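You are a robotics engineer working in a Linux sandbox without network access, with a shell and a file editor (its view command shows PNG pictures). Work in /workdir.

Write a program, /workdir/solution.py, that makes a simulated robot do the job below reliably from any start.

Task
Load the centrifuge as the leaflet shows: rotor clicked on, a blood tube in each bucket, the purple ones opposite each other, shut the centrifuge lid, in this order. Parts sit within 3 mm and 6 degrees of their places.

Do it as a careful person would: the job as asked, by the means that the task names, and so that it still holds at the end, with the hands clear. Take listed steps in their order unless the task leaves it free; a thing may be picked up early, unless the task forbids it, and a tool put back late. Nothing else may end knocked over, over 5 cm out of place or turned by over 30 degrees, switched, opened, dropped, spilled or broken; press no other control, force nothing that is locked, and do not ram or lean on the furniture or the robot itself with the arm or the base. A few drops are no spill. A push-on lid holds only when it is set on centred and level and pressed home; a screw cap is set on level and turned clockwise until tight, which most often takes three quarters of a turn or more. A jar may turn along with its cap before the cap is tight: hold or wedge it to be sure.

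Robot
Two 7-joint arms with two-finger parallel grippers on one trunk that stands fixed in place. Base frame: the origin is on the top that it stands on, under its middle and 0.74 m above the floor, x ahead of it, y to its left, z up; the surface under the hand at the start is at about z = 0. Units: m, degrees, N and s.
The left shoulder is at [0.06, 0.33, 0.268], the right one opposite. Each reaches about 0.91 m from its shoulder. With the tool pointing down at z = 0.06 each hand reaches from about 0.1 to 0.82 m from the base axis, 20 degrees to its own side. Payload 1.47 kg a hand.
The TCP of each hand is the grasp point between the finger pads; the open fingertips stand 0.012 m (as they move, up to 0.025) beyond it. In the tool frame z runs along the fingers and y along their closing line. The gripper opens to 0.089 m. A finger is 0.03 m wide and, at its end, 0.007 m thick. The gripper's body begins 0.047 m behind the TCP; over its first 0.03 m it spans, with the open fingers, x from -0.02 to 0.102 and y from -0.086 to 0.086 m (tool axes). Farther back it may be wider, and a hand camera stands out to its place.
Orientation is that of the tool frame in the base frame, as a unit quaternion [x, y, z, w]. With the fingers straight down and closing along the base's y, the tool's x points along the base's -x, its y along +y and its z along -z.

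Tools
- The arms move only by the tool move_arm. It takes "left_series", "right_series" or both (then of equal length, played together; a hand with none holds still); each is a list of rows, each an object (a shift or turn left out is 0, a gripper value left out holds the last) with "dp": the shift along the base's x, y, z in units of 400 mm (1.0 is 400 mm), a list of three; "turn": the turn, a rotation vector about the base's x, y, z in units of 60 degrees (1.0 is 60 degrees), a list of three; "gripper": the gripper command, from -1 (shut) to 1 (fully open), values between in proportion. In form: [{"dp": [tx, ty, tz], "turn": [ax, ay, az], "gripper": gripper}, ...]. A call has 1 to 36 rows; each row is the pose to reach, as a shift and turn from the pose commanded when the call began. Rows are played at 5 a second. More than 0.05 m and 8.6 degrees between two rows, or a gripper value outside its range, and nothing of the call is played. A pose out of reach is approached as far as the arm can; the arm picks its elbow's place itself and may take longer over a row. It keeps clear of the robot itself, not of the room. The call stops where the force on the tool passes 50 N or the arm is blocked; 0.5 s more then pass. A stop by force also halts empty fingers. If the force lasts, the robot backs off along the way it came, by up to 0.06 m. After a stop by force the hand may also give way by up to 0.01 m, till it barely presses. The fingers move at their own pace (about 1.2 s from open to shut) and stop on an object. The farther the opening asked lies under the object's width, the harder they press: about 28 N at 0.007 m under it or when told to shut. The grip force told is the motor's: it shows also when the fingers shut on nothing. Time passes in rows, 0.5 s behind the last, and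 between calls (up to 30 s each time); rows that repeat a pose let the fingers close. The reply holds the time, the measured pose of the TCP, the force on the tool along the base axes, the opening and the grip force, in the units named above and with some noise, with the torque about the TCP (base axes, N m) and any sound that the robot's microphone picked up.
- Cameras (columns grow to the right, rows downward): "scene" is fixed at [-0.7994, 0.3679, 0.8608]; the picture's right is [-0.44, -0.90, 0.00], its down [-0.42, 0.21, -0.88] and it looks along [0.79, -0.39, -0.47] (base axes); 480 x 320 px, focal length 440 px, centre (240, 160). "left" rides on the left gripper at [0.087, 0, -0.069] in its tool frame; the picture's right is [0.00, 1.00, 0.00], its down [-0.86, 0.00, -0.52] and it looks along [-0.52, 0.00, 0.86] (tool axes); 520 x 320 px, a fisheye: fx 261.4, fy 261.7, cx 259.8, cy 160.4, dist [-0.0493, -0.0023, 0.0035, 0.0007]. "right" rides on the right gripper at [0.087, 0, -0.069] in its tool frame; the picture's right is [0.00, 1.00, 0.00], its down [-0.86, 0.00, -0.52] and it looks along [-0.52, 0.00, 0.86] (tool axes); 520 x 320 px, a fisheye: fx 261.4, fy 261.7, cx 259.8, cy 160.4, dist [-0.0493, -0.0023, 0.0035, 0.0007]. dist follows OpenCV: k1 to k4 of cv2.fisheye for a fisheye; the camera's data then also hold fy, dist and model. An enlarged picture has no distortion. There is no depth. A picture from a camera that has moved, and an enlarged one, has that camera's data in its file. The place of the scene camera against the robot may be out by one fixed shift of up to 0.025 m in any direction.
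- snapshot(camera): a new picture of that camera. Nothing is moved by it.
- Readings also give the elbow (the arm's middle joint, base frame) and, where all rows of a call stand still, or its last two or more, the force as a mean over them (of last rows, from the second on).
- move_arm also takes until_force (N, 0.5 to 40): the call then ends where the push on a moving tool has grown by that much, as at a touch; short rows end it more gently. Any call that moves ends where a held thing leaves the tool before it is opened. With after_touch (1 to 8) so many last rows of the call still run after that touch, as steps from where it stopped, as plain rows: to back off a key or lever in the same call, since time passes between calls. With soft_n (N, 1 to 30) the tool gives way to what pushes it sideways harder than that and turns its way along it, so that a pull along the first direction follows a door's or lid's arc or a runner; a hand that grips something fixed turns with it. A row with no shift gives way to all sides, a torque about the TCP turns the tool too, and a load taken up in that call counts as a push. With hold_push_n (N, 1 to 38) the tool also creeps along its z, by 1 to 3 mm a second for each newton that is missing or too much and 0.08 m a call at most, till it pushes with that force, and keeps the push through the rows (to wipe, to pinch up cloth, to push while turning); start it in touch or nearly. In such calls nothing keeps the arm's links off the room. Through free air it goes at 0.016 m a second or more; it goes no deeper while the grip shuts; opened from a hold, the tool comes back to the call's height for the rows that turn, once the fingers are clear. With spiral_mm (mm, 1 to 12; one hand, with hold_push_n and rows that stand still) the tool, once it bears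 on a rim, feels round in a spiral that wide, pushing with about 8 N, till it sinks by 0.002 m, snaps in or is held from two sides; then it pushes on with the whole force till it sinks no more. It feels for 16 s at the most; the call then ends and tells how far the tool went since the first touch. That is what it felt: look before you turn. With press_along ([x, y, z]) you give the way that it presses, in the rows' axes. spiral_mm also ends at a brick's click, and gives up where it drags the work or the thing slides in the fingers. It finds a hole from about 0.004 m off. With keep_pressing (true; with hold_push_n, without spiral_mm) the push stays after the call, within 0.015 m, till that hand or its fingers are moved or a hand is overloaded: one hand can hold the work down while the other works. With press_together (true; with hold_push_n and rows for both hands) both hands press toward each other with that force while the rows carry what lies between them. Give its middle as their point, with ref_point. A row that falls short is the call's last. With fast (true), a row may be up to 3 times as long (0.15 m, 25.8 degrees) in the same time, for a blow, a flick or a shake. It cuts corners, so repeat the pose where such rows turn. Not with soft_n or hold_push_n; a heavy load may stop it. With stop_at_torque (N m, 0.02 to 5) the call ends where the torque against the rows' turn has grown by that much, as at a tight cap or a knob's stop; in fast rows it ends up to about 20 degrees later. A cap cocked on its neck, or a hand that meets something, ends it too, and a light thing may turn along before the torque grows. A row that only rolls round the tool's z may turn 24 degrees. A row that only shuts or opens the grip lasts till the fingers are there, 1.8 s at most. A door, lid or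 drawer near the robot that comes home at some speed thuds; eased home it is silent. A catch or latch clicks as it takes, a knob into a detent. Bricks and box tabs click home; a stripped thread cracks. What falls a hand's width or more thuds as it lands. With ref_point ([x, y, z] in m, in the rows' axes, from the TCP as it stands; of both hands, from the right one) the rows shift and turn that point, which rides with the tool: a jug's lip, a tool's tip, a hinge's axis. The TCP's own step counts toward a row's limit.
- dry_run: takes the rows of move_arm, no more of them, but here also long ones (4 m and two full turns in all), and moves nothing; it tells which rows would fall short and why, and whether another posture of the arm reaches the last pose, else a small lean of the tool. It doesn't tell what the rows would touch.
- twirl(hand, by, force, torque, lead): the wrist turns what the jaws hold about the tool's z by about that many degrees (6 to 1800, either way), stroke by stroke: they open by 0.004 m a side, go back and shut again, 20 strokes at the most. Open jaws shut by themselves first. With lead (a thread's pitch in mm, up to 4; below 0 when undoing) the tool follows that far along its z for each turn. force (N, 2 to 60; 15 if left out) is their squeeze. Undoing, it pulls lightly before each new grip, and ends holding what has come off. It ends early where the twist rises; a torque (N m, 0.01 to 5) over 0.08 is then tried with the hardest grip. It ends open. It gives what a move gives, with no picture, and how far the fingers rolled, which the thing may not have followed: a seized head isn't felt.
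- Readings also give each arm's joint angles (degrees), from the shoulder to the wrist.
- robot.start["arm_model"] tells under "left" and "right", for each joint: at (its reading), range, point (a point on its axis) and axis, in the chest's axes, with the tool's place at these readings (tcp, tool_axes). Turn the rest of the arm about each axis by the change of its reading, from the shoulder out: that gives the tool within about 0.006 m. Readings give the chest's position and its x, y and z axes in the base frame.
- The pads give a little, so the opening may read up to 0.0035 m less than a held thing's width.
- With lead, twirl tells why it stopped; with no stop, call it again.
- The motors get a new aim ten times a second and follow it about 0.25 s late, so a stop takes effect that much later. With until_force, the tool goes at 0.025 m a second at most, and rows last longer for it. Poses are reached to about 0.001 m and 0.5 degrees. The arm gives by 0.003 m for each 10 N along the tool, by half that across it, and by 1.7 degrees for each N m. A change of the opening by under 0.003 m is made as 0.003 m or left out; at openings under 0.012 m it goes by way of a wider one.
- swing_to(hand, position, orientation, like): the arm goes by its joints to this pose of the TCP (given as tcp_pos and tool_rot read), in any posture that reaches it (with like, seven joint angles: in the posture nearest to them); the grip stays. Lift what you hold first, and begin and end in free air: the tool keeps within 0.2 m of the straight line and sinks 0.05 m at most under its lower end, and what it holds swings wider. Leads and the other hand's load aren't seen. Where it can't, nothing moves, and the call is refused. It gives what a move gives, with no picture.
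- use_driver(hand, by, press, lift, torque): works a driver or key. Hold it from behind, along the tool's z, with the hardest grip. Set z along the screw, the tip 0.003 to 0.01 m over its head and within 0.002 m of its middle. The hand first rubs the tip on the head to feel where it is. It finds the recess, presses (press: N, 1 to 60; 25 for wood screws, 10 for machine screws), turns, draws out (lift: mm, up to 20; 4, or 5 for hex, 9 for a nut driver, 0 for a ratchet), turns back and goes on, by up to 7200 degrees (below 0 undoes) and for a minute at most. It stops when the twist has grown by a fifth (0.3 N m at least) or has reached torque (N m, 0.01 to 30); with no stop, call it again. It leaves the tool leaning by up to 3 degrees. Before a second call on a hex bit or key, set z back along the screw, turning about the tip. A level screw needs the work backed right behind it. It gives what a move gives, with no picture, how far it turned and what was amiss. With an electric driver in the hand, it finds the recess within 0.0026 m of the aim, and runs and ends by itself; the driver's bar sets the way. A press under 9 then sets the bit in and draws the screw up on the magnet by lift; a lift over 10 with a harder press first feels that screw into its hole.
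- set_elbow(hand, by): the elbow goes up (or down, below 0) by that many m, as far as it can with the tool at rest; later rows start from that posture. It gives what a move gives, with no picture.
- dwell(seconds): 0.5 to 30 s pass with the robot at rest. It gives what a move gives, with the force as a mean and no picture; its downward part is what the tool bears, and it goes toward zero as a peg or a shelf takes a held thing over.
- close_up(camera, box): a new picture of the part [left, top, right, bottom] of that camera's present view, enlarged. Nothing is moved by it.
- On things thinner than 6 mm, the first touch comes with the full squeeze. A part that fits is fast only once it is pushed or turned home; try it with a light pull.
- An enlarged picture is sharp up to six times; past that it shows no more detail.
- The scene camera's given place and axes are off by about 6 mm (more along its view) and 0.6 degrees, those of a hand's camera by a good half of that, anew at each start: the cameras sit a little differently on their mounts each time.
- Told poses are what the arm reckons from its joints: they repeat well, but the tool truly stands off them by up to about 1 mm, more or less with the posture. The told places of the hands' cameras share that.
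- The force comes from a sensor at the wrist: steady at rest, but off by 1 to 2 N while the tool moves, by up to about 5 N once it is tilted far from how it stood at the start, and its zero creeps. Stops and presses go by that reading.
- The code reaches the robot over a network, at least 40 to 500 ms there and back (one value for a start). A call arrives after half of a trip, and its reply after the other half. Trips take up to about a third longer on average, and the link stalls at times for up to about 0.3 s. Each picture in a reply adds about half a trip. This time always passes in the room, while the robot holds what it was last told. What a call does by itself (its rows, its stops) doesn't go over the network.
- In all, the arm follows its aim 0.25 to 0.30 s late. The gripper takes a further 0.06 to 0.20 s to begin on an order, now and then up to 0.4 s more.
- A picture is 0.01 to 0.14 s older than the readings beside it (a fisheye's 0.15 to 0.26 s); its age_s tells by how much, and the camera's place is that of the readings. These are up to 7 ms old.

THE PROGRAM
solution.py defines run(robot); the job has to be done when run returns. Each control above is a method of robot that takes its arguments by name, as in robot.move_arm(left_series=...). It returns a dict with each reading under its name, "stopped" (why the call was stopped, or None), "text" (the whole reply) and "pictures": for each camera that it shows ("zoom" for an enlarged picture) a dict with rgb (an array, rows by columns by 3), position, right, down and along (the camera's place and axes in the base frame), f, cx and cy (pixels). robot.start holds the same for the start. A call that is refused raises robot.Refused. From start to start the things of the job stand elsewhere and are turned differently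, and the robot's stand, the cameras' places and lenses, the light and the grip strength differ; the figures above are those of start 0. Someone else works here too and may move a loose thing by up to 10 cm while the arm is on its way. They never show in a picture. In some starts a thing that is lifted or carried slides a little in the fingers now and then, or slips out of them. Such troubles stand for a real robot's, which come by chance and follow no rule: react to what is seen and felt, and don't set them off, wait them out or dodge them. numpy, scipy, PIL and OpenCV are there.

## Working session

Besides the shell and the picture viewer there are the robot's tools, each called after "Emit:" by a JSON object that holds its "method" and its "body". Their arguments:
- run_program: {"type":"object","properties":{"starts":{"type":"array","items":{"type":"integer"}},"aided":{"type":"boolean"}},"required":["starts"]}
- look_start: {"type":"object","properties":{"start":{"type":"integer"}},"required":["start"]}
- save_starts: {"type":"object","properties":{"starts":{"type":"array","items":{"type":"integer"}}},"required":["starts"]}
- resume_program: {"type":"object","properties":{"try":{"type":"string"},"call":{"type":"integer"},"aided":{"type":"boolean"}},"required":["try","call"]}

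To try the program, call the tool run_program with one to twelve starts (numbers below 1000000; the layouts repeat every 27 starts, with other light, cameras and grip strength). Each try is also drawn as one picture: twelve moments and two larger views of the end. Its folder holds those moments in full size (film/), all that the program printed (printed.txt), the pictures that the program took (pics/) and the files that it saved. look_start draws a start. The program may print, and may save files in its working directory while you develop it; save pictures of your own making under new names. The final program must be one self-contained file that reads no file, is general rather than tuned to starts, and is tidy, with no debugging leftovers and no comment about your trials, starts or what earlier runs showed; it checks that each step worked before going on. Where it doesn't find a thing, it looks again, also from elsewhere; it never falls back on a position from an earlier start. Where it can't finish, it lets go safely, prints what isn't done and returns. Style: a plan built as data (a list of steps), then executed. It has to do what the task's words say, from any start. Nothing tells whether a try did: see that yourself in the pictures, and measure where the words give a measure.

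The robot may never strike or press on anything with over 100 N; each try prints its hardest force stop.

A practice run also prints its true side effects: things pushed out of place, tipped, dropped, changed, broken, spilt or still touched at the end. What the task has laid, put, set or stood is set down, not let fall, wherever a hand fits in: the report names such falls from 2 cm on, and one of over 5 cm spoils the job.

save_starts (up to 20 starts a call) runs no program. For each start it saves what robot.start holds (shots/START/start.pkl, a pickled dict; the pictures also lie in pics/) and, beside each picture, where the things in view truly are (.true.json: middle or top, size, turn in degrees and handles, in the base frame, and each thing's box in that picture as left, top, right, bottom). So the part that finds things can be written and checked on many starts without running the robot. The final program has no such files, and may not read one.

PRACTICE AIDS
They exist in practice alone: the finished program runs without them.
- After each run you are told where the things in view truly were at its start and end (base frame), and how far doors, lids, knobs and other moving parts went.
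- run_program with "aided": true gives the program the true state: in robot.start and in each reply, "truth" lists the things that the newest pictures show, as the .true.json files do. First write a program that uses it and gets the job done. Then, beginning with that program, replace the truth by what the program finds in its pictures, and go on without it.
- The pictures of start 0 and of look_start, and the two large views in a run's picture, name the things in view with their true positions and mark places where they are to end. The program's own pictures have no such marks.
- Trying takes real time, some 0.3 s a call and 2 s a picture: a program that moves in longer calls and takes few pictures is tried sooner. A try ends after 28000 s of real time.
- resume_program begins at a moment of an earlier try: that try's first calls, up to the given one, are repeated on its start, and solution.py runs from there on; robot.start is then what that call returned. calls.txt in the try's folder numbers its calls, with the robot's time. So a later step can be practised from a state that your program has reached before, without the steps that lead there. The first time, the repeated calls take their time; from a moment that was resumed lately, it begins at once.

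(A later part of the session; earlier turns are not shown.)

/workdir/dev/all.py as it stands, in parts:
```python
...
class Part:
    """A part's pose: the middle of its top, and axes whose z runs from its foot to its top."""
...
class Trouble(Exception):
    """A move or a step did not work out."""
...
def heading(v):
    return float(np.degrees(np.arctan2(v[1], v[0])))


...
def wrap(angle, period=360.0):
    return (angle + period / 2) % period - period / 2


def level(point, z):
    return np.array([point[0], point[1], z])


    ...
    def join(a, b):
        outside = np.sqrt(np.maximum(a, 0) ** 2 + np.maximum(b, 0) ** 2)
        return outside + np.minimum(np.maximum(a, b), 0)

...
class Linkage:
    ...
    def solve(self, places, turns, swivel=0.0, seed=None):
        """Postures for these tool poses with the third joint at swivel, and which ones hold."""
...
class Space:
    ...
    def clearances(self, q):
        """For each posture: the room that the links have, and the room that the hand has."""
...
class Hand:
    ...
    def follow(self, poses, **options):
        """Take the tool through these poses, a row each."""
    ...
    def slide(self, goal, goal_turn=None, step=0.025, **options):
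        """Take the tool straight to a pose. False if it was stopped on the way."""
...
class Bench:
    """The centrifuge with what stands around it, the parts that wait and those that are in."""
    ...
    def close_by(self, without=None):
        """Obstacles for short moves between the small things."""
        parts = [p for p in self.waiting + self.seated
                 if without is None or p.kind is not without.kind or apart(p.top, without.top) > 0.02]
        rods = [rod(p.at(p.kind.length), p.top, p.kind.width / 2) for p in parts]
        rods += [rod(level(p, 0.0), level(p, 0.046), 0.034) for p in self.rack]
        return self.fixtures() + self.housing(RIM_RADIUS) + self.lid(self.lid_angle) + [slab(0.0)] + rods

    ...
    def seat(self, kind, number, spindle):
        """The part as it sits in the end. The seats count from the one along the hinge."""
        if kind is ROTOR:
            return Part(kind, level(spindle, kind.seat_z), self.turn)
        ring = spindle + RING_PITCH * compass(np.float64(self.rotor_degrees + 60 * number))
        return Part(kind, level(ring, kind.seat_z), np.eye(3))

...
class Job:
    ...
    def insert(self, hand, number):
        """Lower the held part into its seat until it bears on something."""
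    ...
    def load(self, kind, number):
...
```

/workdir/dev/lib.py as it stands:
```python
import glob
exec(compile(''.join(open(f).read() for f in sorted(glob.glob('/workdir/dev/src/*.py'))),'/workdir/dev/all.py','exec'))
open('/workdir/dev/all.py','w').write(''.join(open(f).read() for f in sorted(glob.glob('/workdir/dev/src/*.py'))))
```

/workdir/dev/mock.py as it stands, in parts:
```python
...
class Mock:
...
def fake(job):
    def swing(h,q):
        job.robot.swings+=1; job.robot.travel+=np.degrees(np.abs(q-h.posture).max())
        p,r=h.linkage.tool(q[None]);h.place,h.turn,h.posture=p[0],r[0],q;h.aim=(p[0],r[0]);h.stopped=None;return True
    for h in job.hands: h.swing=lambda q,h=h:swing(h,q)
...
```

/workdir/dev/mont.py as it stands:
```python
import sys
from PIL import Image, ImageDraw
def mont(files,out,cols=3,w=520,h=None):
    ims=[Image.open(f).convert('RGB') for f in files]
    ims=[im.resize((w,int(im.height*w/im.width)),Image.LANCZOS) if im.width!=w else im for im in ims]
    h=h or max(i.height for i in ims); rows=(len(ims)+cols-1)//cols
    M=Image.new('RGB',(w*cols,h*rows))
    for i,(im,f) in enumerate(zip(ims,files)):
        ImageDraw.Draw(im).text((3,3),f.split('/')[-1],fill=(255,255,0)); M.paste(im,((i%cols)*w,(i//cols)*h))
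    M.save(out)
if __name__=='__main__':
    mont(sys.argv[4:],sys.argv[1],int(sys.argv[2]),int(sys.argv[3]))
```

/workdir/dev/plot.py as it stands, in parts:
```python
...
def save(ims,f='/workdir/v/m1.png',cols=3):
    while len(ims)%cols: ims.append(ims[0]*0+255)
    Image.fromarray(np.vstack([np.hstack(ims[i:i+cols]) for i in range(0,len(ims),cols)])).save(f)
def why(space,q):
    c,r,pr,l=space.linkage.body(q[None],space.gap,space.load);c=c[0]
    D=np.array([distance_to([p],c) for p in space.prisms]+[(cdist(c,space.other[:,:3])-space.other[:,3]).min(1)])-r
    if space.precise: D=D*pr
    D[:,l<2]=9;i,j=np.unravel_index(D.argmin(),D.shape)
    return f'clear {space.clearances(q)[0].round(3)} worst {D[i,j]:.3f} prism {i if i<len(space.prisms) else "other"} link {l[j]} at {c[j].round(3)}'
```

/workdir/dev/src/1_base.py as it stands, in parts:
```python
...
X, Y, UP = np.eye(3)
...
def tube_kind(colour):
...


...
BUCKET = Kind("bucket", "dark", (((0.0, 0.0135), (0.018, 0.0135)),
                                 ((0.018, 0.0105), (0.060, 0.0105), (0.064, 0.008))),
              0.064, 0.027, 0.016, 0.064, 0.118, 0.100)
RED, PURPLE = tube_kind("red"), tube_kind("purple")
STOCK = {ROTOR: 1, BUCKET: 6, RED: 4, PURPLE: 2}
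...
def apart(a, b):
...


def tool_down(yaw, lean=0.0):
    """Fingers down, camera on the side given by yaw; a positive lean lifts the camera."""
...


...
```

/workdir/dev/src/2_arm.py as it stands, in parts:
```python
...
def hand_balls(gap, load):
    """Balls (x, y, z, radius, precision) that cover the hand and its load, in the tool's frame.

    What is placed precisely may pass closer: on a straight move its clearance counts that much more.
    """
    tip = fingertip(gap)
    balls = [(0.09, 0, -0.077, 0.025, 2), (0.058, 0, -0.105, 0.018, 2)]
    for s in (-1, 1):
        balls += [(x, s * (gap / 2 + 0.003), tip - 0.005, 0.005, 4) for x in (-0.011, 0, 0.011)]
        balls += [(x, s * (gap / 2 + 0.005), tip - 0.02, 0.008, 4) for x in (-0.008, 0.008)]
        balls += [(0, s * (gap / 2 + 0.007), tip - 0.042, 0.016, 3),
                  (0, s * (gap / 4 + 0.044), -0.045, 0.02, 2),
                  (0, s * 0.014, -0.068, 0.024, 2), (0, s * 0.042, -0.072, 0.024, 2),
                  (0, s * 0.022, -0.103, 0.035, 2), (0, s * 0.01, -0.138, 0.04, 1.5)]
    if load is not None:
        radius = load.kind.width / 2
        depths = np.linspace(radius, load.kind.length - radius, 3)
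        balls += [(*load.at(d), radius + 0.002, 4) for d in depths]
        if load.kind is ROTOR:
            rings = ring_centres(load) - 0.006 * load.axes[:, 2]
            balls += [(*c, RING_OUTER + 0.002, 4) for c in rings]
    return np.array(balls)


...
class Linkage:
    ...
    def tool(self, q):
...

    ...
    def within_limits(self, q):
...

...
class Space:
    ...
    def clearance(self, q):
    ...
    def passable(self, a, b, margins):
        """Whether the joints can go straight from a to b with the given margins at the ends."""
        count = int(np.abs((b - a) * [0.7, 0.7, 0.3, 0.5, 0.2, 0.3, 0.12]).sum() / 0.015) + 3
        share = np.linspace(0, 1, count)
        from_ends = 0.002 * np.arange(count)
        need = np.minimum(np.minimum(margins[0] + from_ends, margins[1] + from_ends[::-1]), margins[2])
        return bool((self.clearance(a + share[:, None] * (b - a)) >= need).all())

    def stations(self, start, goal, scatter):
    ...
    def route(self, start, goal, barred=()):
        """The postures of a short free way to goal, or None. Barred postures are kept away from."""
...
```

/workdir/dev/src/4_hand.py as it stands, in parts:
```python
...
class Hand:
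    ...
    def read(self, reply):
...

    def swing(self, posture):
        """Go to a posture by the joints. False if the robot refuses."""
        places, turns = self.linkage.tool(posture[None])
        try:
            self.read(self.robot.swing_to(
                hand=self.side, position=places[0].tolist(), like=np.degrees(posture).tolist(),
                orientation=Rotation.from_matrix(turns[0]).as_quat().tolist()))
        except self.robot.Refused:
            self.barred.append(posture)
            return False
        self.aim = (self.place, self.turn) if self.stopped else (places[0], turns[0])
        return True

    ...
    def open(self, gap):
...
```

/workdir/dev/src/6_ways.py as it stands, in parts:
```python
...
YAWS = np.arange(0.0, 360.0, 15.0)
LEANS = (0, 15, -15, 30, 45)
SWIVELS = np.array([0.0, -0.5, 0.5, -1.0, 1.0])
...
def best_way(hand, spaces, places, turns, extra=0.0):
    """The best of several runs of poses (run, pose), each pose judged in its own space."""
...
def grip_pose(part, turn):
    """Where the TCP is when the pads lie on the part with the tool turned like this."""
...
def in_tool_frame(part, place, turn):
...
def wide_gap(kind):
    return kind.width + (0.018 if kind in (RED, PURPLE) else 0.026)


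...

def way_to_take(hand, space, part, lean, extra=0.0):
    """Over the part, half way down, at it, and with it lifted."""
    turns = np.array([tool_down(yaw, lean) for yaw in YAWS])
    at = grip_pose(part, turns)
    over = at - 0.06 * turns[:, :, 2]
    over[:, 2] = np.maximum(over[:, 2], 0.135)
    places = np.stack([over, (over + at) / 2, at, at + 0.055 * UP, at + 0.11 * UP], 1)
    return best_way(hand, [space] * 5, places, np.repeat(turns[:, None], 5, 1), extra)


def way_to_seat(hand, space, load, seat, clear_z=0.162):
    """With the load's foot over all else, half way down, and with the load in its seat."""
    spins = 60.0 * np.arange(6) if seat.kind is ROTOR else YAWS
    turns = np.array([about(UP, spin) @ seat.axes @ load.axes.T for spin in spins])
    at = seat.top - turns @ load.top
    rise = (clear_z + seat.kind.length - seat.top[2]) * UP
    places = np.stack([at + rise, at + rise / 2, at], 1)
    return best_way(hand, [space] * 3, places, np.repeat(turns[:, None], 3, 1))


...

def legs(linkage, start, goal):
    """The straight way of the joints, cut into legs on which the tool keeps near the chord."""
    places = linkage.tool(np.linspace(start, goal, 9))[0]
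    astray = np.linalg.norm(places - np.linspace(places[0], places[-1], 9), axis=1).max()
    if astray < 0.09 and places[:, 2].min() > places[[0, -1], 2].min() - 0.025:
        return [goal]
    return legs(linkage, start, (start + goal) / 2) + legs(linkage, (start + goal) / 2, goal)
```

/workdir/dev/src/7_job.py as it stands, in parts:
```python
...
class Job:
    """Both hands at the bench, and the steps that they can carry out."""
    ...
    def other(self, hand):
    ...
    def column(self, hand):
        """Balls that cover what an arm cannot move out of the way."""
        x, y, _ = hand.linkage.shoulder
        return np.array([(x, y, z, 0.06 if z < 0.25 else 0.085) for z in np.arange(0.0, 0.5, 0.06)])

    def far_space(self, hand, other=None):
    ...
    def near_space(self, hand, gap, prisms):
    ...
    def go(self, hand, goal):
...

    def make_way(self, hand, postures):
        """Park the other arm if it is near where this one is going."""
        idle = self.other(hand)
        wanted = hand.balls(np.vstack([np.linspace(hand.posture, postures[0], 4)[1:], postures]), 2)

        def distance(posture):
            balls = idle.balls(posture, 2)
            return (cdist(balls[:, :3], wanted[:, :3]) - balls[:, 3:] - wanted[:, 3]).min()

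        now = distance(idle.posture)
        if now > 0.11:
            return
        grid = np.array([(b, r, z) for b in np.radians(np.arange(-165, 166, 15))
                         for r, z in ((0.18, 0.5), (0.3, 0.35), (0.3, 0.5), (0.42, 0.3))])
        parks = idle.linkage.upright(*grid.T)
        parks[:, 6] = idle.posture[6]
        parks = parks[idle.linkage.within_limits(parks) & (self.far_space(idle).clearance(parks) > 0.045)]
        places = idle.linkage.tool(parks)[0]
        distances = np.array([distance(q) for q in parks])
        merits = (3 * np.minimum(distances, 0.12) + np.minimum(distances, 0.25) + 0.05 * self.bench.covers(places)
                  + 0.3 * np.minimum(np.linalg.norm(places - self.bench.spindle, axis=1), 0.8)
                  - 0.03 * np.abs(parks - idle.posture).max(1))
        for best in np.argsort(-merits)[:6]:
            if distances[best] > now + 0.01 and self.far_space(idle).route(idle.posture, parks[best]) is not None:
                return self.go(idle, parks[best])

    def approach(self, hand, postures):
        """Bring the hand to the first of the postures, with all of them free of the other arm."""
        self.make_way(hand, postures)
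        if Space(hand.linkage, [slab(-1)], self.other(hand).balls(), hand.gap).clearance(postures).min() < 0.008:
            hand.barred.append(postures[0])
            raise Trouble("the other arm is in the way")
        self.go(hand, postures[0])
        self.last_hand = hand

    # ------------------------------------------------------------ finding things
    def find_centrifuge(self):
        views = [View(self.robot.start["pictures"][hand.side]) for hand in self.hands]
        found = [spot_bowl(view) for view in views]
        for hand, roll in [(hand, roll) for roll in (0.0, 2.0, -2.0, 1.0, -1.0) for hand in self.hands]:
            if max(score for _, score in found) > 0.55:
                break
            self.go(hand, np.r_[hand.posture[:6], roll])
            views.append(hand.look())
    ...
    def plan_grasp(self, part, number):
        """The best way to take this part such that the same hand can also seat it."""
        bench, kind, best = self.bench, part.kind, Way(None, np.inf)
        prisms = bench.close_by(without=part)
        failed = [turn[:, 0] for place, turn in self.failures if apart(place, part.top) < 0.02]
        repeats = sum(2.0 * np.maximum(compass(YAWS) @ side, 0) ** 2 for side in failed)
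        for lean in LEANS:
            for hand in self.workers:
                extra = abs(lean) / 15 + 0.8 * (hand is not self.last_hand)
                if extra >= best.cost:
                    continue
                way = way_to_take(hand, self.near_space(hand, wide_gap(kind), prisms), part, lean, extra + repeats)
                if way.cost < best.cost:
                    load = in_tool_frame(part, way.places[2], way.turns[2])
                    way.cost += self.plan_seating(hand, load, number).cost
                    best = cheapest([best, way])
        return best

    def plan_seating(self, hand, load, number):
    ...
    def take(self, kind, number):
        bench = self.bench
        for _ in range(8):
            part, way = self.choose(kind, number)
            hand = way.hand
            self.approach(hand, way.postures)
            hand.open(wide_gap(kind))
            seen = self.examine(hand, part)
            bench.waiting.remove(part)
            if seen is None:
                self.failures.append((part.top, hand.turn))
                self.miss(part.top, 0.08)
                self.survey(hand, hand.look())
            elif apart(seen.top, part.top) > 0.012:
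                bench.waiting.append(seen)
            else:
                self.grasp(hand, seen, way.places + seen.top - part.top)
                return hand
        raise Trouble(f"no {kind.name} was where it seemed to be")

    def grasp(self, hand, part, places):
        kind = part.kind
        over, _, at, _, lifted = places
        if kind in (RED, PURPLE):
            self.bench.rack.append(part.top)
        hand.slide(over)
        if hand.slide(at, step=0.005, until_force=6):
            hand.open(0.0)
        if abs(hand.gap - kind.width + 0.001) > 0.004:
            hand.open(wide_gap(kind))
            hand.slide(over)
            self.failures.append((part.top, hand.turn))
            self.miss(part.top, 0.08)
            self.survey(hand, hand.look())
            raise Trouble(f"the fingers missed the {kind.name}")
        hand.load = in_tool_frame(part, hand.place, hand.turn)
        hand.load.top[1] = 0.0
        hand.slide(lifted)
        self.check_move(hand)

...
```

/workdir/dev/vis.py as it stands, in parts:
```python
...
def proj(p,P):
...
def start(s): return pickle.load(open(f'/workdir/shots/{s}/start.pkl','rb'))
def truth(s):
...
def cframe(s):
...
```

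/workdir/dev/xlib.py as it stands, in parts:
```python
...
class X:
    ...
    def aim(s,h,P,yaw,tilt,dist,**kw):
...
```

View /workdir/v/m1.png

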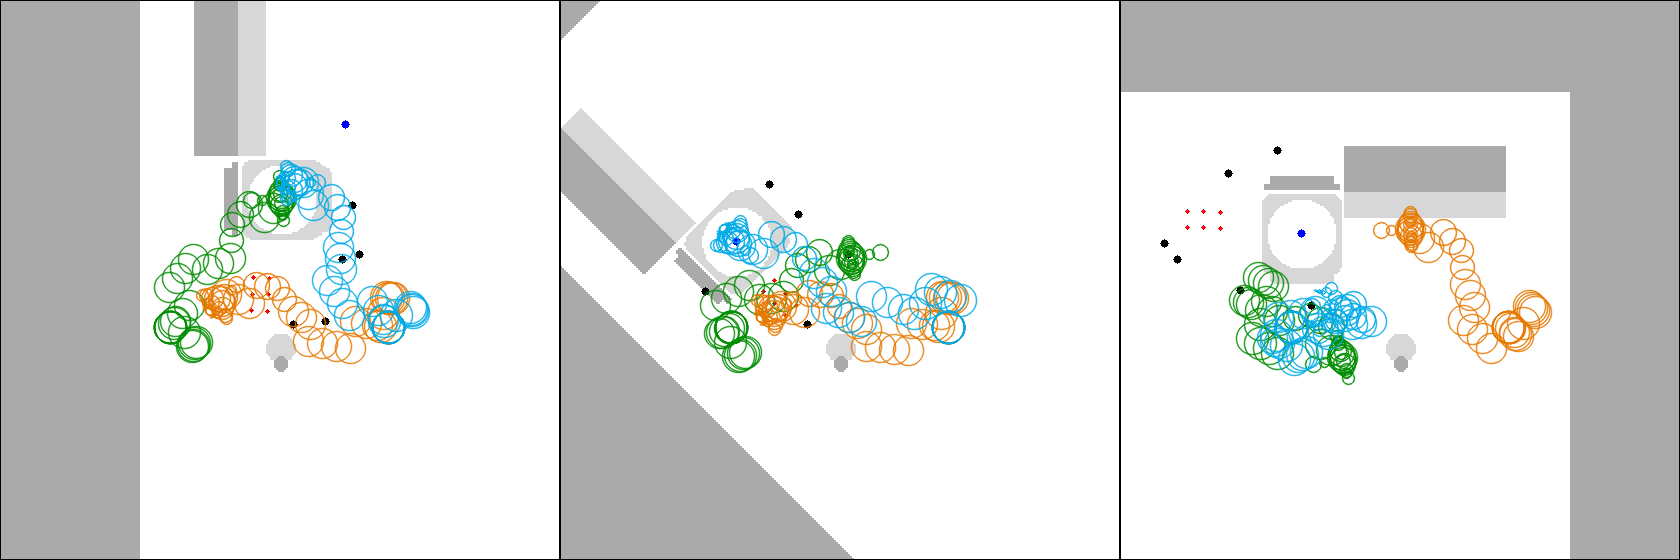

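```bash
cd /workdir/dev; python3 - <<'E'
p='/workdir/dev/src/7_job.py'; s=open(p).read()
old=s[s.index('    def make_way'):s.index('    # ------------------------------------------------------------ finding things')]
new='''    def make_way(self, hand, postures):
        """Raise the other arm out of the way if it is near where this one is going."""
        idle = self.other(hand)
        wanted = hand.balls(np.vstack([np.linspace(hand.posture, postures[0], 4)[1:], postures]), 2)
        now = idle.distance(idle.posture, wanted)[0]
        if now > 0.1:
            return
        space, parks = self.far_space(idle), raised_postures(idle)
        rooms = space.clearance(parks)
        parks, rooms = parks[rooms > 0.02], rooms[rooms > 0.02]
        distances, places = idle.distance(parks, wanted), idle.linkage.tool(parks)[0]
        merits = (3 * np.minimum(distances, 0.12) + np.minimum(distances, 0.25) + 6 * np.minimum(rooms, 0.05)
                  + 0.3 * np.minimum(np.linalg.norm(places - self.bench.spindle, axis=1), 0.85)
                  - 0.04 * np.abs(parks - idle.posture).max(1))
        for best in np.argsort(-merits)[:4]:
            if distances[best] > now + 0.02 and space.route(idle.posture, parks[best]) is not None:
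                return self.go(idle, parks[best])

    def approach(self, hand, postures):
        """Bring the hand to the first of the postures, with all of them free of the other arm."""
        self.make_way(hand, postures)
        if hand.distance(postures, self.other(hand).balls()).min() < 0.01:
            hand.barred.append(postures[0])
            raise Trouble("the other arm is in the way")
        self.go(hand, postures[0])
        self.last_hand = hand

'''
s=s.replace(old,new)
s=s.replace('''            self.approach(hand, way.postures)
            hand.open(wide_gap(kind))
''','''            hand.open(wide_gap(kind))
            self.approach(hand, way.postures)
''')
open(p,'w').write(s)
p='/workdir/dev/src/4_hand.py'; s=open(p).read()
s=s.replace('''    def swing(self''','''    def distance(self, postures, others):
        """How near this arm comes to the other balls in each of the postures."""
        balls = self.balls(postures, 2)
        gaps = (cdist(balls[:, :3], others[:, :3]) - others[:, 3]).min(1) - balls[:, 3]
        return gaps.reshape(len(np.atleast_2d(postures)), -1).min(1)

    def swing(self''')
open(p,'w').write(s)
p='/workdir/dev/src/6_ways.py'; s=open(p).read()
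s=s.replace('''def legs(''','''def raised_postures(hand, count=500):
    """A spread of postures in which the arm stands tall and takes up little room."""
    chance = np.random.default_rng(0)
    q = np.tile(hand.posture, (count, 1))
    q[:, 0] += chance.normal(0, 0.8, count)
    q[:, 1:5] = chance.uniform([-0.5, -0.9, 0.7, 0.0], [0.4, 0.9, 1.5, 0.0], (count, 4))
    q[:, 5] = np.pi - q[:, 1] - q[:, 3] - chance.uniform(0, 0.7, count)
    return q[hand.linkage.within_limits(q)]


def legs(''')
open(p,'w').write(s)
p='/workdir/dev/src/2_arm.py'; s=open(p).read()
s=s.replace('''        return bool((self.clearance(a + share[:, None] * (b - a)) >= need).all())
''','''        q = a + share[:, None] * (b - a)
        return all((self.clearance(q[some]) >= need[some]).all() for some in (slice(1, None, 6), slice(None)))
''')
open(p,'w').write(s)
E
cat > t7.py <<'E'
from mock import *
def setup(s):
    d=vis.start(s);c,r,b=vis.cframe(s);c=c+0.012*b;T=vis.truth(s)
    job=Job(Mock(d));fake(job);B=job.bench=Bench(c,heading(r));B.rotor_degrees=B.degrees
    for h in job.hands:h.spindle=c
    for t in T:
        k={'rotor':ROTOR,'bucket':BUCKET,'blood tube':RED}.get(t['name'])
        if k: B.waiting.append(Part(k,level(t['centre'],k.rest_z),np.eye(3),1.0))
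    job.last_hand=job.hands[1]
    return job,B
if __name__=='__main__':
  for s in range(27):
    job,B=setup(s);B.seated.append(B.seat(ROTOR,0,B.spindle))
    for part in B.waiting:
        if part.kind is RED: continue
        if part.kind is ROTOR: keep=B.seated;B.seated=[]
        w=job.plan_grasp(part,0)
        if w.cost>5.5:
            print(s,part.kind.name,part.top[:2].round(3),round(w.cost,1))
            for h in job.hands:
                o=[]
                for lean in (-45,-30,-15,0,15,30,45,60,75):
                    a=way_to_take(h,job.near_space(h,wide_gap(part.kind),B.close_by(part)),part,lean)
                    if np.isfinite(a.cost): o.append(f"{lean}:{a.cost:.1f}+{job.plan_seating(h,in_tool_frame(part,a.places[2],a.turns[2]),0).cost:.1f}")
                print('    ',h.side,' '.join(o),flush=True)
        if part.kind is ROTOR: B.seated=keep
E
OMP_NUM_THREADS=1 python3 t7.py
```

```text
0 bucket [ 0.209 -0.292] 5.8
     left 0:4.0+1.1
     right -45:2.9+2.4 15:4.3+0.5 45:2.6+2.0
1 bucket [0.09  0.237] 6.5
     left 
     right -15:5.0+0.5
1 bucket [0.17  0.408] inf
     left 
     right 
2 bucket [ 0.202 -0.303] 6.6
     left 0:4.7+1.1 15:3.2+1.6
     right -45:2.5+2.4 -30:5.0+1.1 15:5.4+0.4 30:4.7+0.6 45:2.3+2.0
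3 bucket [ 0.196 -0.264] inf
     left 60:5.8+inf
     right 60:7.3+inf
4 bucket [ 0.167 -0.294] inf
     left 
     right 
4 bucket [ 0.103 -0.232] 6.6
     left -45:2.1+inf -30:2.1+inf -15:3.9+1.9 60:2.9+inf
     right -45:2.1+2.0 -30:2.8+0.7 30:3.4+1.2 45:5.5+2.5
5 bucket [ 0.203 -0.295] 6.3
     left 0:4.4+1.1
     right -45:3.3+2.4 15:5.9+0.4 45:2.9+1.9
6 bucket [ 0.095 -0.223] 6.2
     left -45:0.9+inf -30:0.9+4.1 -15:2.6+1.9 60:1.9+inf
     right -45:0.9+2.1 -30:1.3+0.8 30:3.0+1.2 45:3.6+2.6
7 bucket [0.429 0.041] 5.7
     left -45:3.6+inf -30:1.1+4.5 -15:2.1+1.9 45:2.6+5.0 60:2.3+inf
     right -45:1.3+2.4 -30:1.8+1.1 -15:4.3+0.4 45:2.8+1.9 60:2.0+inf
8 bucket [ 0.185 -0.245] 9.7
     left 45:2.8+4.9
     right 45:4.8+1.9 60:5.0+inf
9 bucket [ 0.186 -0.313] 6.1
     left -15:3.4+1.9 30:3.0+3.1
     right -45:2.6+2.3 -30:3.9+1.0 30:3.5+0.6 45:2.9+1.9
14 bucket [ 0.197 -0.264] inf
     left 60:5.8+inf
     right 60:7.4+inf
15 bucket [ 0.052 -0.242] 9.6
     left -45:5.8+inf -30:2.8+4.5
     right -45:3.4+2.1 -30:4.1+0.8 45:4.0+2.6
15 bucket [ 0.108 -0.225] 5.8
     left -45:1.8+inf -30:1.3+4.5 -15:2.2+1.9 45:2.8+4.9 60:1.4+inf
     right -45:1.0+2.1 -30:1.4+0.8 30:3.0+1.3 45:3.1+2.6
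16 bucket [ 0.156 -0.296] 8.5
     left -30:3.1+4.5
     right -30:5.1+1.1 30:5.8+0.7
16 bucket [ 0.186 -0.255] inf
     left 
     right 
17 bucket [ 0.178 -0.3  ] 6.5
     left 
     right -45:2.8+2.4 -30:4.3+1.1 30:3.9+0.6 45:2.9+1.9
18 bucket [ 0.167 -0.288] 8.4
     left 
     right 30:5.8+0.6
21 bucket [0.125 0.267] 11.5
     left -45:5.4+2.5 45:5.7+2.0
     right 
23 bucket [ 0.149 -0.273] 8.4
     left 
     right -45:5.4+2.4 30:5.8+0.6 45:5.3+2.0
23 bucket [ 0.03  -0.233] 5.7
     left -45:2.4+inf -30:2.1+4.5 -15:3.7+1.8 60:2.2+inf 75:3.6+inf
     right -45:1.9+2.4 -30:1.8+1.1 30:3.1+0.6 45:3.0+2.0
24 bucket [0.437 0.028] 7.6
     left -45:2.0+inf -30:1.2+4.5 -15:4.0+1.8 60:2.8+inf
     right -45:1.2+2.5 -30:1.6+1.2 60:3.4+inf
25 bucket [ 0.193 -0.262] inf
     left 
     right 
26 bucket [-0.077  0.299] 7.6
     left -45:1.2+2.1 -30:3.1+1.0 45:2.3+3.1
     right -45:3.4+inf -30:2.3+1.8 30:3.8+1.9 45:3.8+3.2 60:3.5+inf 75:2.9+inf
```

```bash
cd /workdir/dev; python3 - <<'E'
p='/workdir/dev/src/7_job.py'; s=open(p).read()
s=s.replace("return np.array([(x, y, z, 0.06 if z < 0.25 else 0.085) for z in np.arange(0.0, 0.5, 0.06)])","return np.array([(x, y, z, 0.052) for z in np.linspace(0.03, 0.28, 8)] + [(x, y, 0.0, 0.065)])")
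s=s.replace("extra = abs(lean) / 15 + ","extra = abs(lean) / 16 + ")
open(p,'w').write(s)
p='/workdir/dev/src/6_ways.py'; s=open(p).read()
s=s.replace("LEANS = (0, 15, -15, 30, 45)","LEANS = (0, 8, -8, 18, -18, 30, -30, 42, -42)")
s=s.replace("count=500","count=900").replace("chance.normal(0, 0.8, count)","chance.normal(0, 1.1, count)")
s=s.replace("chance.uniform([-0.5, -0.9, 0.7, 0.0], [0.4, 0.9, 1.5, 0.0], (count, 4))","chance.uniform([-0.7, -0.9, 0.7, 0.0], [0.8, 0.9, 1.6, 0.0], (count, 4))")
open(p,'w').write(s)
p='/workdir/dev/src/2_arm.py'; s=open(p).read()
s=s.replace("balls = [(0.09, 0, -0.077, 0.025, 2), (0.058, 0, -0.105, 0.018, 2)]\n    for s in (-1, 1):\n","balls = [(0.058, 0, -0.105, 0.018, 2)]\n    for s in (-1, 1):\n        balls += [(0.091, s * 0.007, -0.079, 0.022, 2)]\n")
open(p,'w').write(s)
E
sed -i 's/for lean in (-45,-30,-15,0,15,30,45,60,75)/for lean in (-42,-30,-18,-8,0,8,18,30,42,60)/; s/w.cost>5.5/w.cost>6/' t7.py; OMP_NUM_THREADS=1 python3 t7.py
```

```text
1 bucket [0.17  0.408] inf
     left 
     right 
4 bucket [ 0.167 -0.294] inf
     left 0:4.6+inf
     right 
16 bucket [ 0.156 -0.296] 7.3
     left -30:3.2+4.2 -18:3.2+2.2 30:3.0+3.1
     right -30:5.5+1.1 30:6.4+0.7
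21 bucket [0.125 0.267] 9.1
     left -42:5.6+2.2 42:5.8+1.7
     right -42:4.5+1.9 42:4.0+2.4 60:4.7+inf
```

```bash
cd /workdir/dev; python3 - <<'E'
p='/workdir/dev/src/6_ways.py'; s=open(p).read()
old=s[s.index('def way_to_take'):s.index('def way_to_seat')]
new='''def way_to_take(hand, space, part, lean, extra=0.0):
    """Over the part, half way down, at it, with it lifted straight up, and with it drawn away."""
    turns = np.array([tool_down(yaw, lean) for yaw in YAWS])
    at, back = grip_pose(part, turns), turns[:, :, 2] / turns[:, 2:, 2]
    over = at + back * np.maximum(0.055, 0.135 - at[:, 2:])
    lift = 0.09 if part.kind in TUBES else 0.05
    places = np.stack([over, (over + at) / 2, at, at + lift * UP, at + lift * UP + (0.11 - lift) * back], 1)
    return best_way(hand, [space] * 5, places, np.repeat(turns[:, None], 5, 1), extra)


'''
s=s.replace(old,new).replace("kind in (RED, PURPLE)","kind in TUBES")
open(p,'w').write(s)
p='/workdir/dev/src/1_base.py'; s=open(p).read()
s=s.replace('RED, PURPLE = tube_kind("red"), tube_kind("purple")','TUBES = RED, PURPLE = tube_kind("red"), tube_kind("purple")')
open(p,'w').write(s)
p='/workdir/dev/src/7_job.py'; s=open(p).read()
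s=s.replace("kind in (RED, PURPLE)","kind in TUBES").replace("over, _, at, _, lifted = places","over, _, at, lifted, away = places")
s=s.replace('''        hand.slide(lifted)
''','''        hand.follow([(p, hand.aim[1]) for p in (*np.linspace(at, lifted, 5)[1:], *np.linspace(lifted, away, 4)[1:])])
''')
open(p,'w').write(s)
E
cat > t8.py <<'E'
from t7 import *
from plot import *
job,B=setup(1);part=[p for p in B.waiting if apart(p.top,(0.17,0.408))<0.01][0];h=job.hands[0]
sp=job.near_space(h,wide_gap(BUCKET),B.close_by(part))
for lean in (-42,-30,30,42,55):
    print(lean,way_to_take(h,sp,part,lean).cost)
    turns=np.array([tool_down(y,lean) for y in YAWS]);at=grip_pose(part,turns)
    best=[]
    for sw in SWIVELS:
        q,ok=h.linkage.solve(at,turns,sw)
        for i in np.flatnonzero(ok): best.append((sp.clearance(q[i])[0],YAWS[i],sw,q[i]))
    for c,y,sw,q in sorted(best,key=lambda x:-x[0])[:3]: print('   ',y,sw,np.degrees(q).round(),why(sp,q))
E
OMP_NUM_THREADS=1 python3 t8.py
```

```text
-42 inf
    105.0 -0.5 [-47. -19. -29. 169.  14.  65.  23.] clear [0.012 0.056] worst 0.012 prism 10 link 2 at [0.125 0.271 0.263]
    120.0 -1.0 [-36. -36. -57. 174.  -3.  61.  44.] clear [0.008 0.081] worst 0.008 prism 5 link 4 at [-0.125  0.397  0.434]
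    90.0 -1.0 [-12. -22. -57. 165.   1.  66.  28.] clear [0.002 0.028] worst 0.002 prism 7 link 6 at [0.17  0.584 0.251]
-30 inf
    105.0 -0.5 [-45. -38. -29. 177.   2.  61.  39.] clear [0.014 0.023] worst 0.014 prism 10 link 2 at [0.124 0.27  0.264]
    90.0 -0.5 [-36. -32. -29. 173.   1.  62.  32.] clear [ 0.02  -0.004] worst -0.004 prism 11 link 7 at [0.212 0.452 0.132]
    90.0 0.0 [-60. -29.   0. 173.  16.  64.  19.] clear [-0.007 -0.004] worst -0.007 prism 10 link 2 at [0.137 0.288 0.264]
30 inf
    240.0 -0.5 [ -21.  -25.  -29.  168.   -5.   64. -161.] clear [-0.021 -0.056] worst -0.056 prism 11 link 7 at [0.219 0.448 0.159]
    240.0 -1.0 [   3.  -37.  -57.  167.  -22.   68. -146.] clear [-0.028 -0.056] worst -0.056 prism 11 link 7 at [0.219 0.448 0.159]
    240.0 1.0 [-98. -37.  57. 166.  34.  74. 164.] clear [-0.059 -0.056] worst -0.059 prism 10 link 2 at [0.147 0.345 0.264]
42 inf
    300.0 -0.5 [ -57.  -25.  -29.  174.   16.   63. -151.] clear [-0.002 -0.04 ] worst -0.040 prism 11 link 7 at [0.178 0.408 0.187]
    300.0 -1.0 [ -36.  -36.  -57.  174.   -3.   61. -136.] clear [ 0.008 -0.04 ] worst -0.040 prism 11 link 7 at [0.178 0.408 0.187]
    300.0 0.0 [ -81.  -22.    0.  173.   27.   67. -160.] clear [-0.038 -0.04 ] worst -0.040 prism 11 link 7 at [0.178 0.408 0.187]
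55 inf
    300.0 -1.0 [ -32.   -8.  -57.  165.   23.   69. -164.] clear [0.003 0.018] worst 0.003 prism 5 link 6 at [0.063 0.594 0.207]
    315.0 -1.0 [ -45.  -17.  -57.  171.   19.   65. -156.] clear [-0.004  0.023] worst -0.004 prism 5 link 6 at [0.018 0.56  0.207]
    315.0 -0.5 [ -70.  -11.  -29.  171.   28.   68. -164.] clear [-0.021  0.023] worst -0.021 prism 10 link 2 at [0.143 0.301 0.263]
```

```bash
cd /workdir/dev; cat > t8.py <<'E'
from t7 import *
from plot import *
import lib
job,B=setup(1);part=[p for p in B.waiting if apart(p.top,(0.17,0.408))<0.01][0];h=job.hands[0]
sp=job.near_space(h,wide_gap(BUCKET),B.close_by(part))
lib.YAWS=np.arange(0,360,5.);lib.SWIVELS=np.r_[np.arange(-1.2,1.3,0.2)]
for name in ('plain','flipped'):
  for lean in (-60,-54,-48,-42,-36,-30,42,48,54,60,70):
    t=time.time();w=way_to_take(h,sp,part,lean)
    if np.isfinite(w.cost): print(name,lean,round(w.cost,1),round(time.time()-t,1),np.degrees(w.postures[2]).round(),sp.clearances(w.postures).min(0).round(3),job.plan_seating(h,in_tool_frame(part,w.places[2],w.turns[2]),0).cost)
  old=h.linkage.solve
  def flipped(places,turns,swivel=0.0,seed=None):
    if seed is not None: return old(places,turns,swivel,seed)
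    q,ok=old(places,turns,swivel);q[:,0]=wrap(q[:,0]+np.pi,2*np.pi);q[:,1]*=-1;q[:,2]=wrap(q[:,2]+np.pi,2*np.pi)
    return old(places,turns,seed=q)
  h.linkage.solve=flipped
E
OMP_NUM_THREADS=1 python3 t8.py; cd ..; python3 dev/mont.py v/m1.png 3 520 runs/005_start0/pics/*zoom.png > /dev/null; python3 - <<'E'
import pickle,sys; sys.path.insert(0,'/workdir/dev')
from lib import *
from PIL import Image
import vis
L5=pickle.load(open('/workdir/runs/005_start0/log.pkl','rb'));L6=pickle.load(open('/workdir/runs/006_start0/log.pkl','rb'))
ims=[cv2.resize(l['pic']['rgb'],(520,520)) for l in (L5[15],L6[5],L6[6])]
for s in (10,22,21):
    d=vis.start(s);p=d['pictures']['left'];c,r,b=vis.cframe(s);c=c+0.012*b;u=vis.proj(p,c+0.14*b+0.25*UP).astype(int);x=np.clip(u[0]-100,0,320);y=np.clip(u[1]-100,0,120)
    ims.append(cv2.resize(p['rgb'][y:y+200,x:x+200],(520,520),interpolation=cv2.INTER_CUBIC))
Image.fromarray(np.vstack([np.hstack(ims[:3]),np.hstack(ims[3:])])).save('/workdir/v/m1.png')
E
```

```text
flipped -36 5.7 0.1 [  93.   32. -169.  176.   31.   68.   21.] [0.015 0.026] 2.3615469581317257
```

View /workdir/v/m1.png

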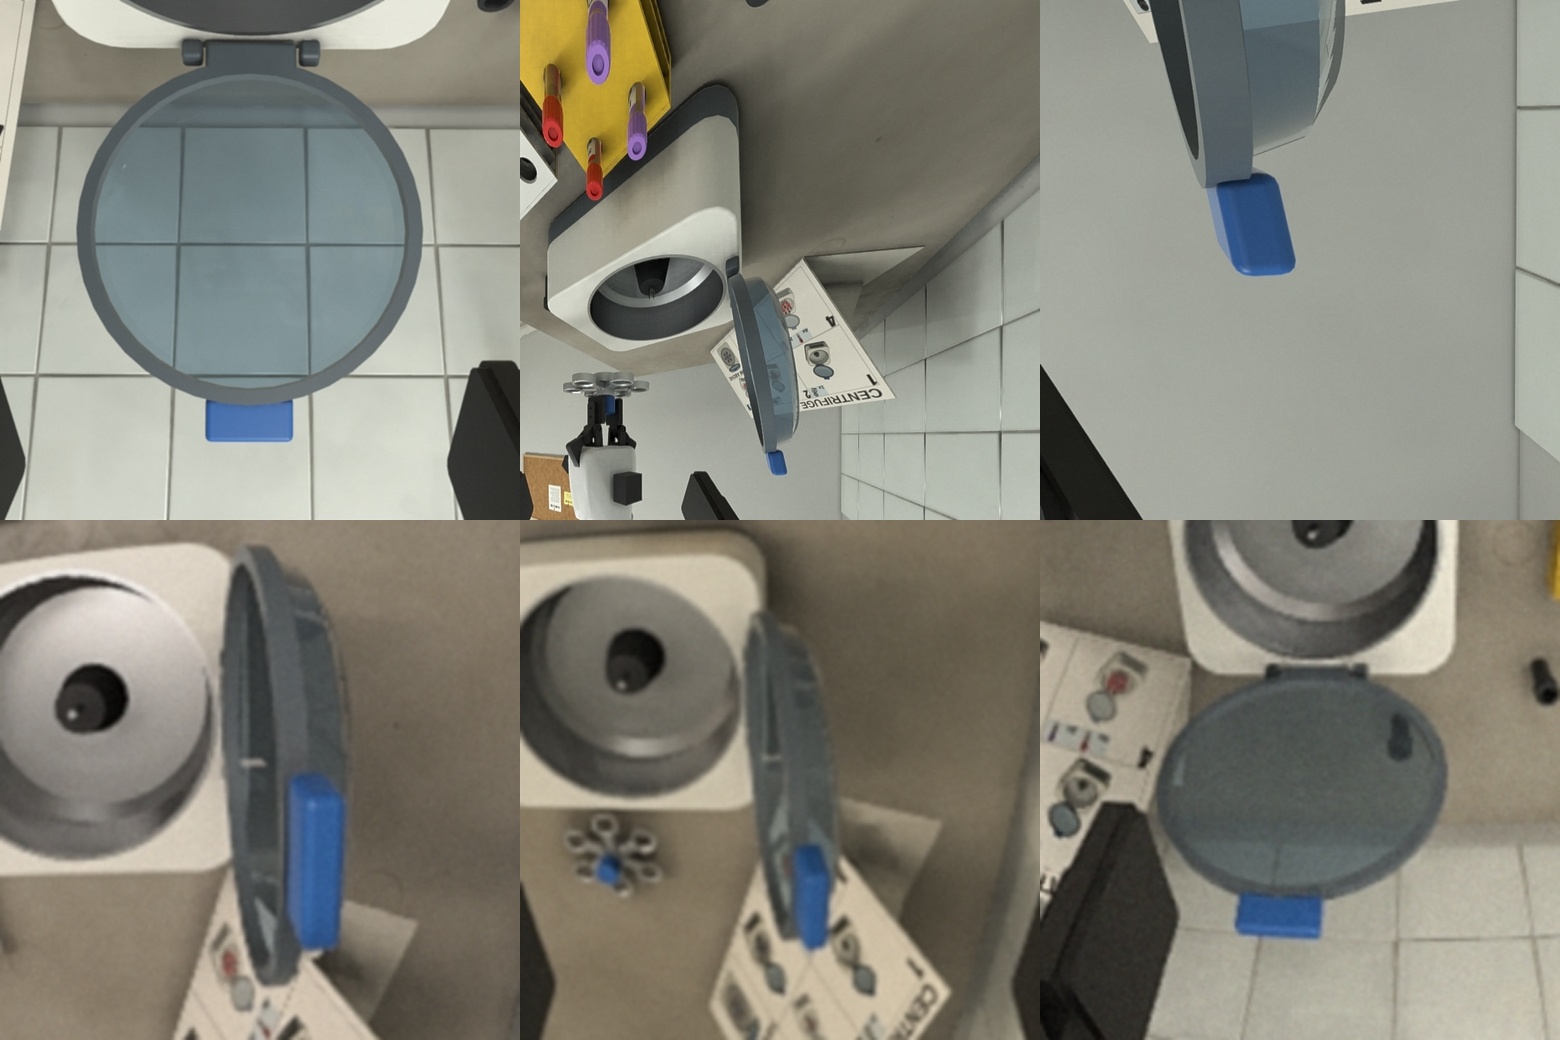

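```bash
cd /workdir; cat > dev/devlog.py <<'E'


# ================================================================ development only
import pickle, time, traceback
LOG = []
class Spy:
    def __init__(s, robot):
        s.r = robot; s.start = robot.start; s.Refused = robot.Refused; s.n = 0; s.t = 0; s.truth = robot.start.get("truth")
    def __getattr__(s, name):
        def call(**kw):
            s.n += 1
            try: r = getattr(s.r, name)(**kw)
            except s.r.Refused as e:
                LOG.append(("refused", s.n, name, kw, str(e))); raise
            s.t = r.get("t", s.t); s.truth = r.get("truth", s.truth)
            LOG.append(("call", s.n, name, kw, {k: v for k, v in r.items() if k != "pictures"}, {k: {a: b for a, b in p.items() if a != "rgb"} for k, p in r["pictures"].items()}))
            return r
        return call
def _wrap(name, describe):
    old = globals()[name]
    def new(*a, **k):
        r = old(*a, **k); LOG.append((name, SPY.n, describe(a, k, r))); return r
    globals()[name] = new
def _p(p): return dict(kind=p.kind.name, top=p.top.copy(), axes=p.axes.copy(), score=p.score)
_wrap("fit_part", lambda a, k, r: dict(guess=_p(a[1]), seen=_p(r[0]), share=r[1], free=len(a[2]), gap=a[3], tool=(a[0].tool_place, a[0].tool_turn), white=a[0].white))
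_wrap("fit_centrifuge", lambda a, k, r: r)
def _method(name):
    old = getattr(Job, name)
    def new(self, *a, **k):
        LOG.append(("enter", SPY.n, name, [x.side if isinstance(x, Hand) else x.name if isinstance(x, Kind) else x if isinstance(x, int) else None for x in a]))
        r = old(self, *a, **k)
        if name == "survey": LOG.append(("waiting", SPY.n, [_p(p) for p in self.bench.waiting]))
        if name == "choose": LOG.append(("chosen", SPY.n, _p(r[0]), r[1].hand.side, r[1].cost, r[1].turns[0]))
        return r
    setattr(Job, name, new)
for _n in "survey search choose examine grasp insert examine_load click_on check_seat shut_lid make_way set_down".split():
    if hasattr(Job, _n): _method(_n)
_run, _print = run, print
def print(*a):
    LOG.append(("print", SPY.n, " ".join(map(str, a)))); _print(f"[{SPY.n} {SPY.t:.0f}s]", *a)
def run(robot):
    global SPY
    SPY = Spy(robot); t = time.time()
    try: _run(SPY)
    except Exception: print(traceback.format_exc()[-1500:])
    finally:
        pickle.dump(LOG, open("log.pkl", "wb")); print(f"real {time.time()-t:.0f}s cpu {time.process_time():.0f}s")
E
cat > dev/build.sh <<'E'
#!/bin/bash
cd /workdir; cat dev/src/*.py > solution.py; [ "$1" = final ] || cat dev/devlog.py $2 >> solution.py; python3 -m py_compile solution.py && wc -l solution.py; rm -rf __pycache__
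E
chmod +x dev/build.sh; dev/build.sh
```

```text
1596 solution.py
```

Emit:
{"method": "run_program", "body": {"starts": [0], "aided": true}}

```text
start 0: the program ran to its end; ended at 119 s after 68 calls; force stops 0; side effects: none; picture: runs/008_start0/film.png
truly, at the start (base frame, m): bucket middle [0.063, 0.078, 0.032], turned 139.0 degrees; bucket middle [0.136, 0.089, 0.032], turned -120.0 degrees; bucket middle [0.209, -0.292, 0.032], turned -17.0 degrees; bucket middle [0.002, -0.148, 0.032], turned -55.0 degrees; bucket middle [0.353, 0.135, 0.032], turned -111.0 degrees; bucket middle [0.359, 0.05, 0.032], turned -50.0 degrees; blood tube middle [0.265, 0.015, 0.048], turned -101.0 degrees; blood tube middle [0.196, 0.011, 0.048], turned -76.0 degrees; blood tube middle [0.272, -0.054, 0.048], turned -51.0 degrees; blood tube middle [0.303, -0.018, 0.048], turned -26.0 degrees; blood tube middle [0.234, -0.022, 0.048], turned -1.0 degrees; blood tube middle [0.228, 0.047, 0.048], turned 24.0 degrees; rotor middle [0.48, -0.423, 0.028], turned -73.0 degrees; centrifuge lid middle [0.493, -0.073, 0.246], turned to 100.0 degrees (shut 0.0, open 100.0)
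truly, at the end (base frame, m): bucket middle [0.063, 0.078, 0.032], turned 139.0 degrees; bucket middle [0.136, 0.089, 0.032], turned -120.0 degrees; bucket middle [0.209, -0.292, 0.032], turned -17.0 degrees; bucket middle [0.002, -0.148, 0.032], turned -55.0 degrees; bucket middle [0.353, 0.135, 0.032], turned -111.0 degrees; bucket middle [0.359, 0.05, 0.032], turned -50.0 degrees; blood tube middle [0.265, 0.015, 0.048], turned -101.0 degrees; blood tube middle [0.196, 0.011, 0.048], turned -76.0 degrees; blood tube middle [0.272, -0.054, 0.048], turned -51.0 degrees; blood tube middle [0.303, -0.018, 0.048], turned -26.0 degrees; blood tube middle [0.234, -0.022, 0.048], turned -1.0 degrees; blood tube middle [0.228, 0.047, 0.048], turned 24.0 degrees; rotor middle [0.385, -0.18, 0.108], turned -43.0 degrees; centrifuge lid middle [0.493, -0.073, 0.246], turned to 100.0 degrees (shut 0.0, open 100.0); centrifuge middle [0.378, -0.187, 0.067], turned -45.0 degrees; bucket rack middle [0.148, -0.071, 0.02], turned -45.0 degrees
truly, parts that move: centrifuge lid turns from 0 (shut) to 100 (open) degrees: 100 at the start, 100 to 100 on the way, 100 at the end
[57 98s] hang a bucket in ring 1: no free way for the left arm
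[61 105s] hang a bucket in ring 1: no free way for the left arm
[66 114s] hang a bucket in ring 1: no free way for the left arm
[68 118s] hang a bucket in ring 1: no free way for the left arm
[68 118s] Not done: hang a bucket in ring 1; hang a bucket in ring 2; hang a bucket in ring 3; hang a bucket in ring 4; hang a bucket in ring 5; hang a bucket in ring 6; put a red tube in bucket 2; put a red tube in bucket 3; put a red tube in bucket 5; put a red tube in bucket 6; put a purple tube in bucket 1; put a purple tube in bucket 4; shut the lid; take the hands away
[68 118s] real 186s cpu 17s
```

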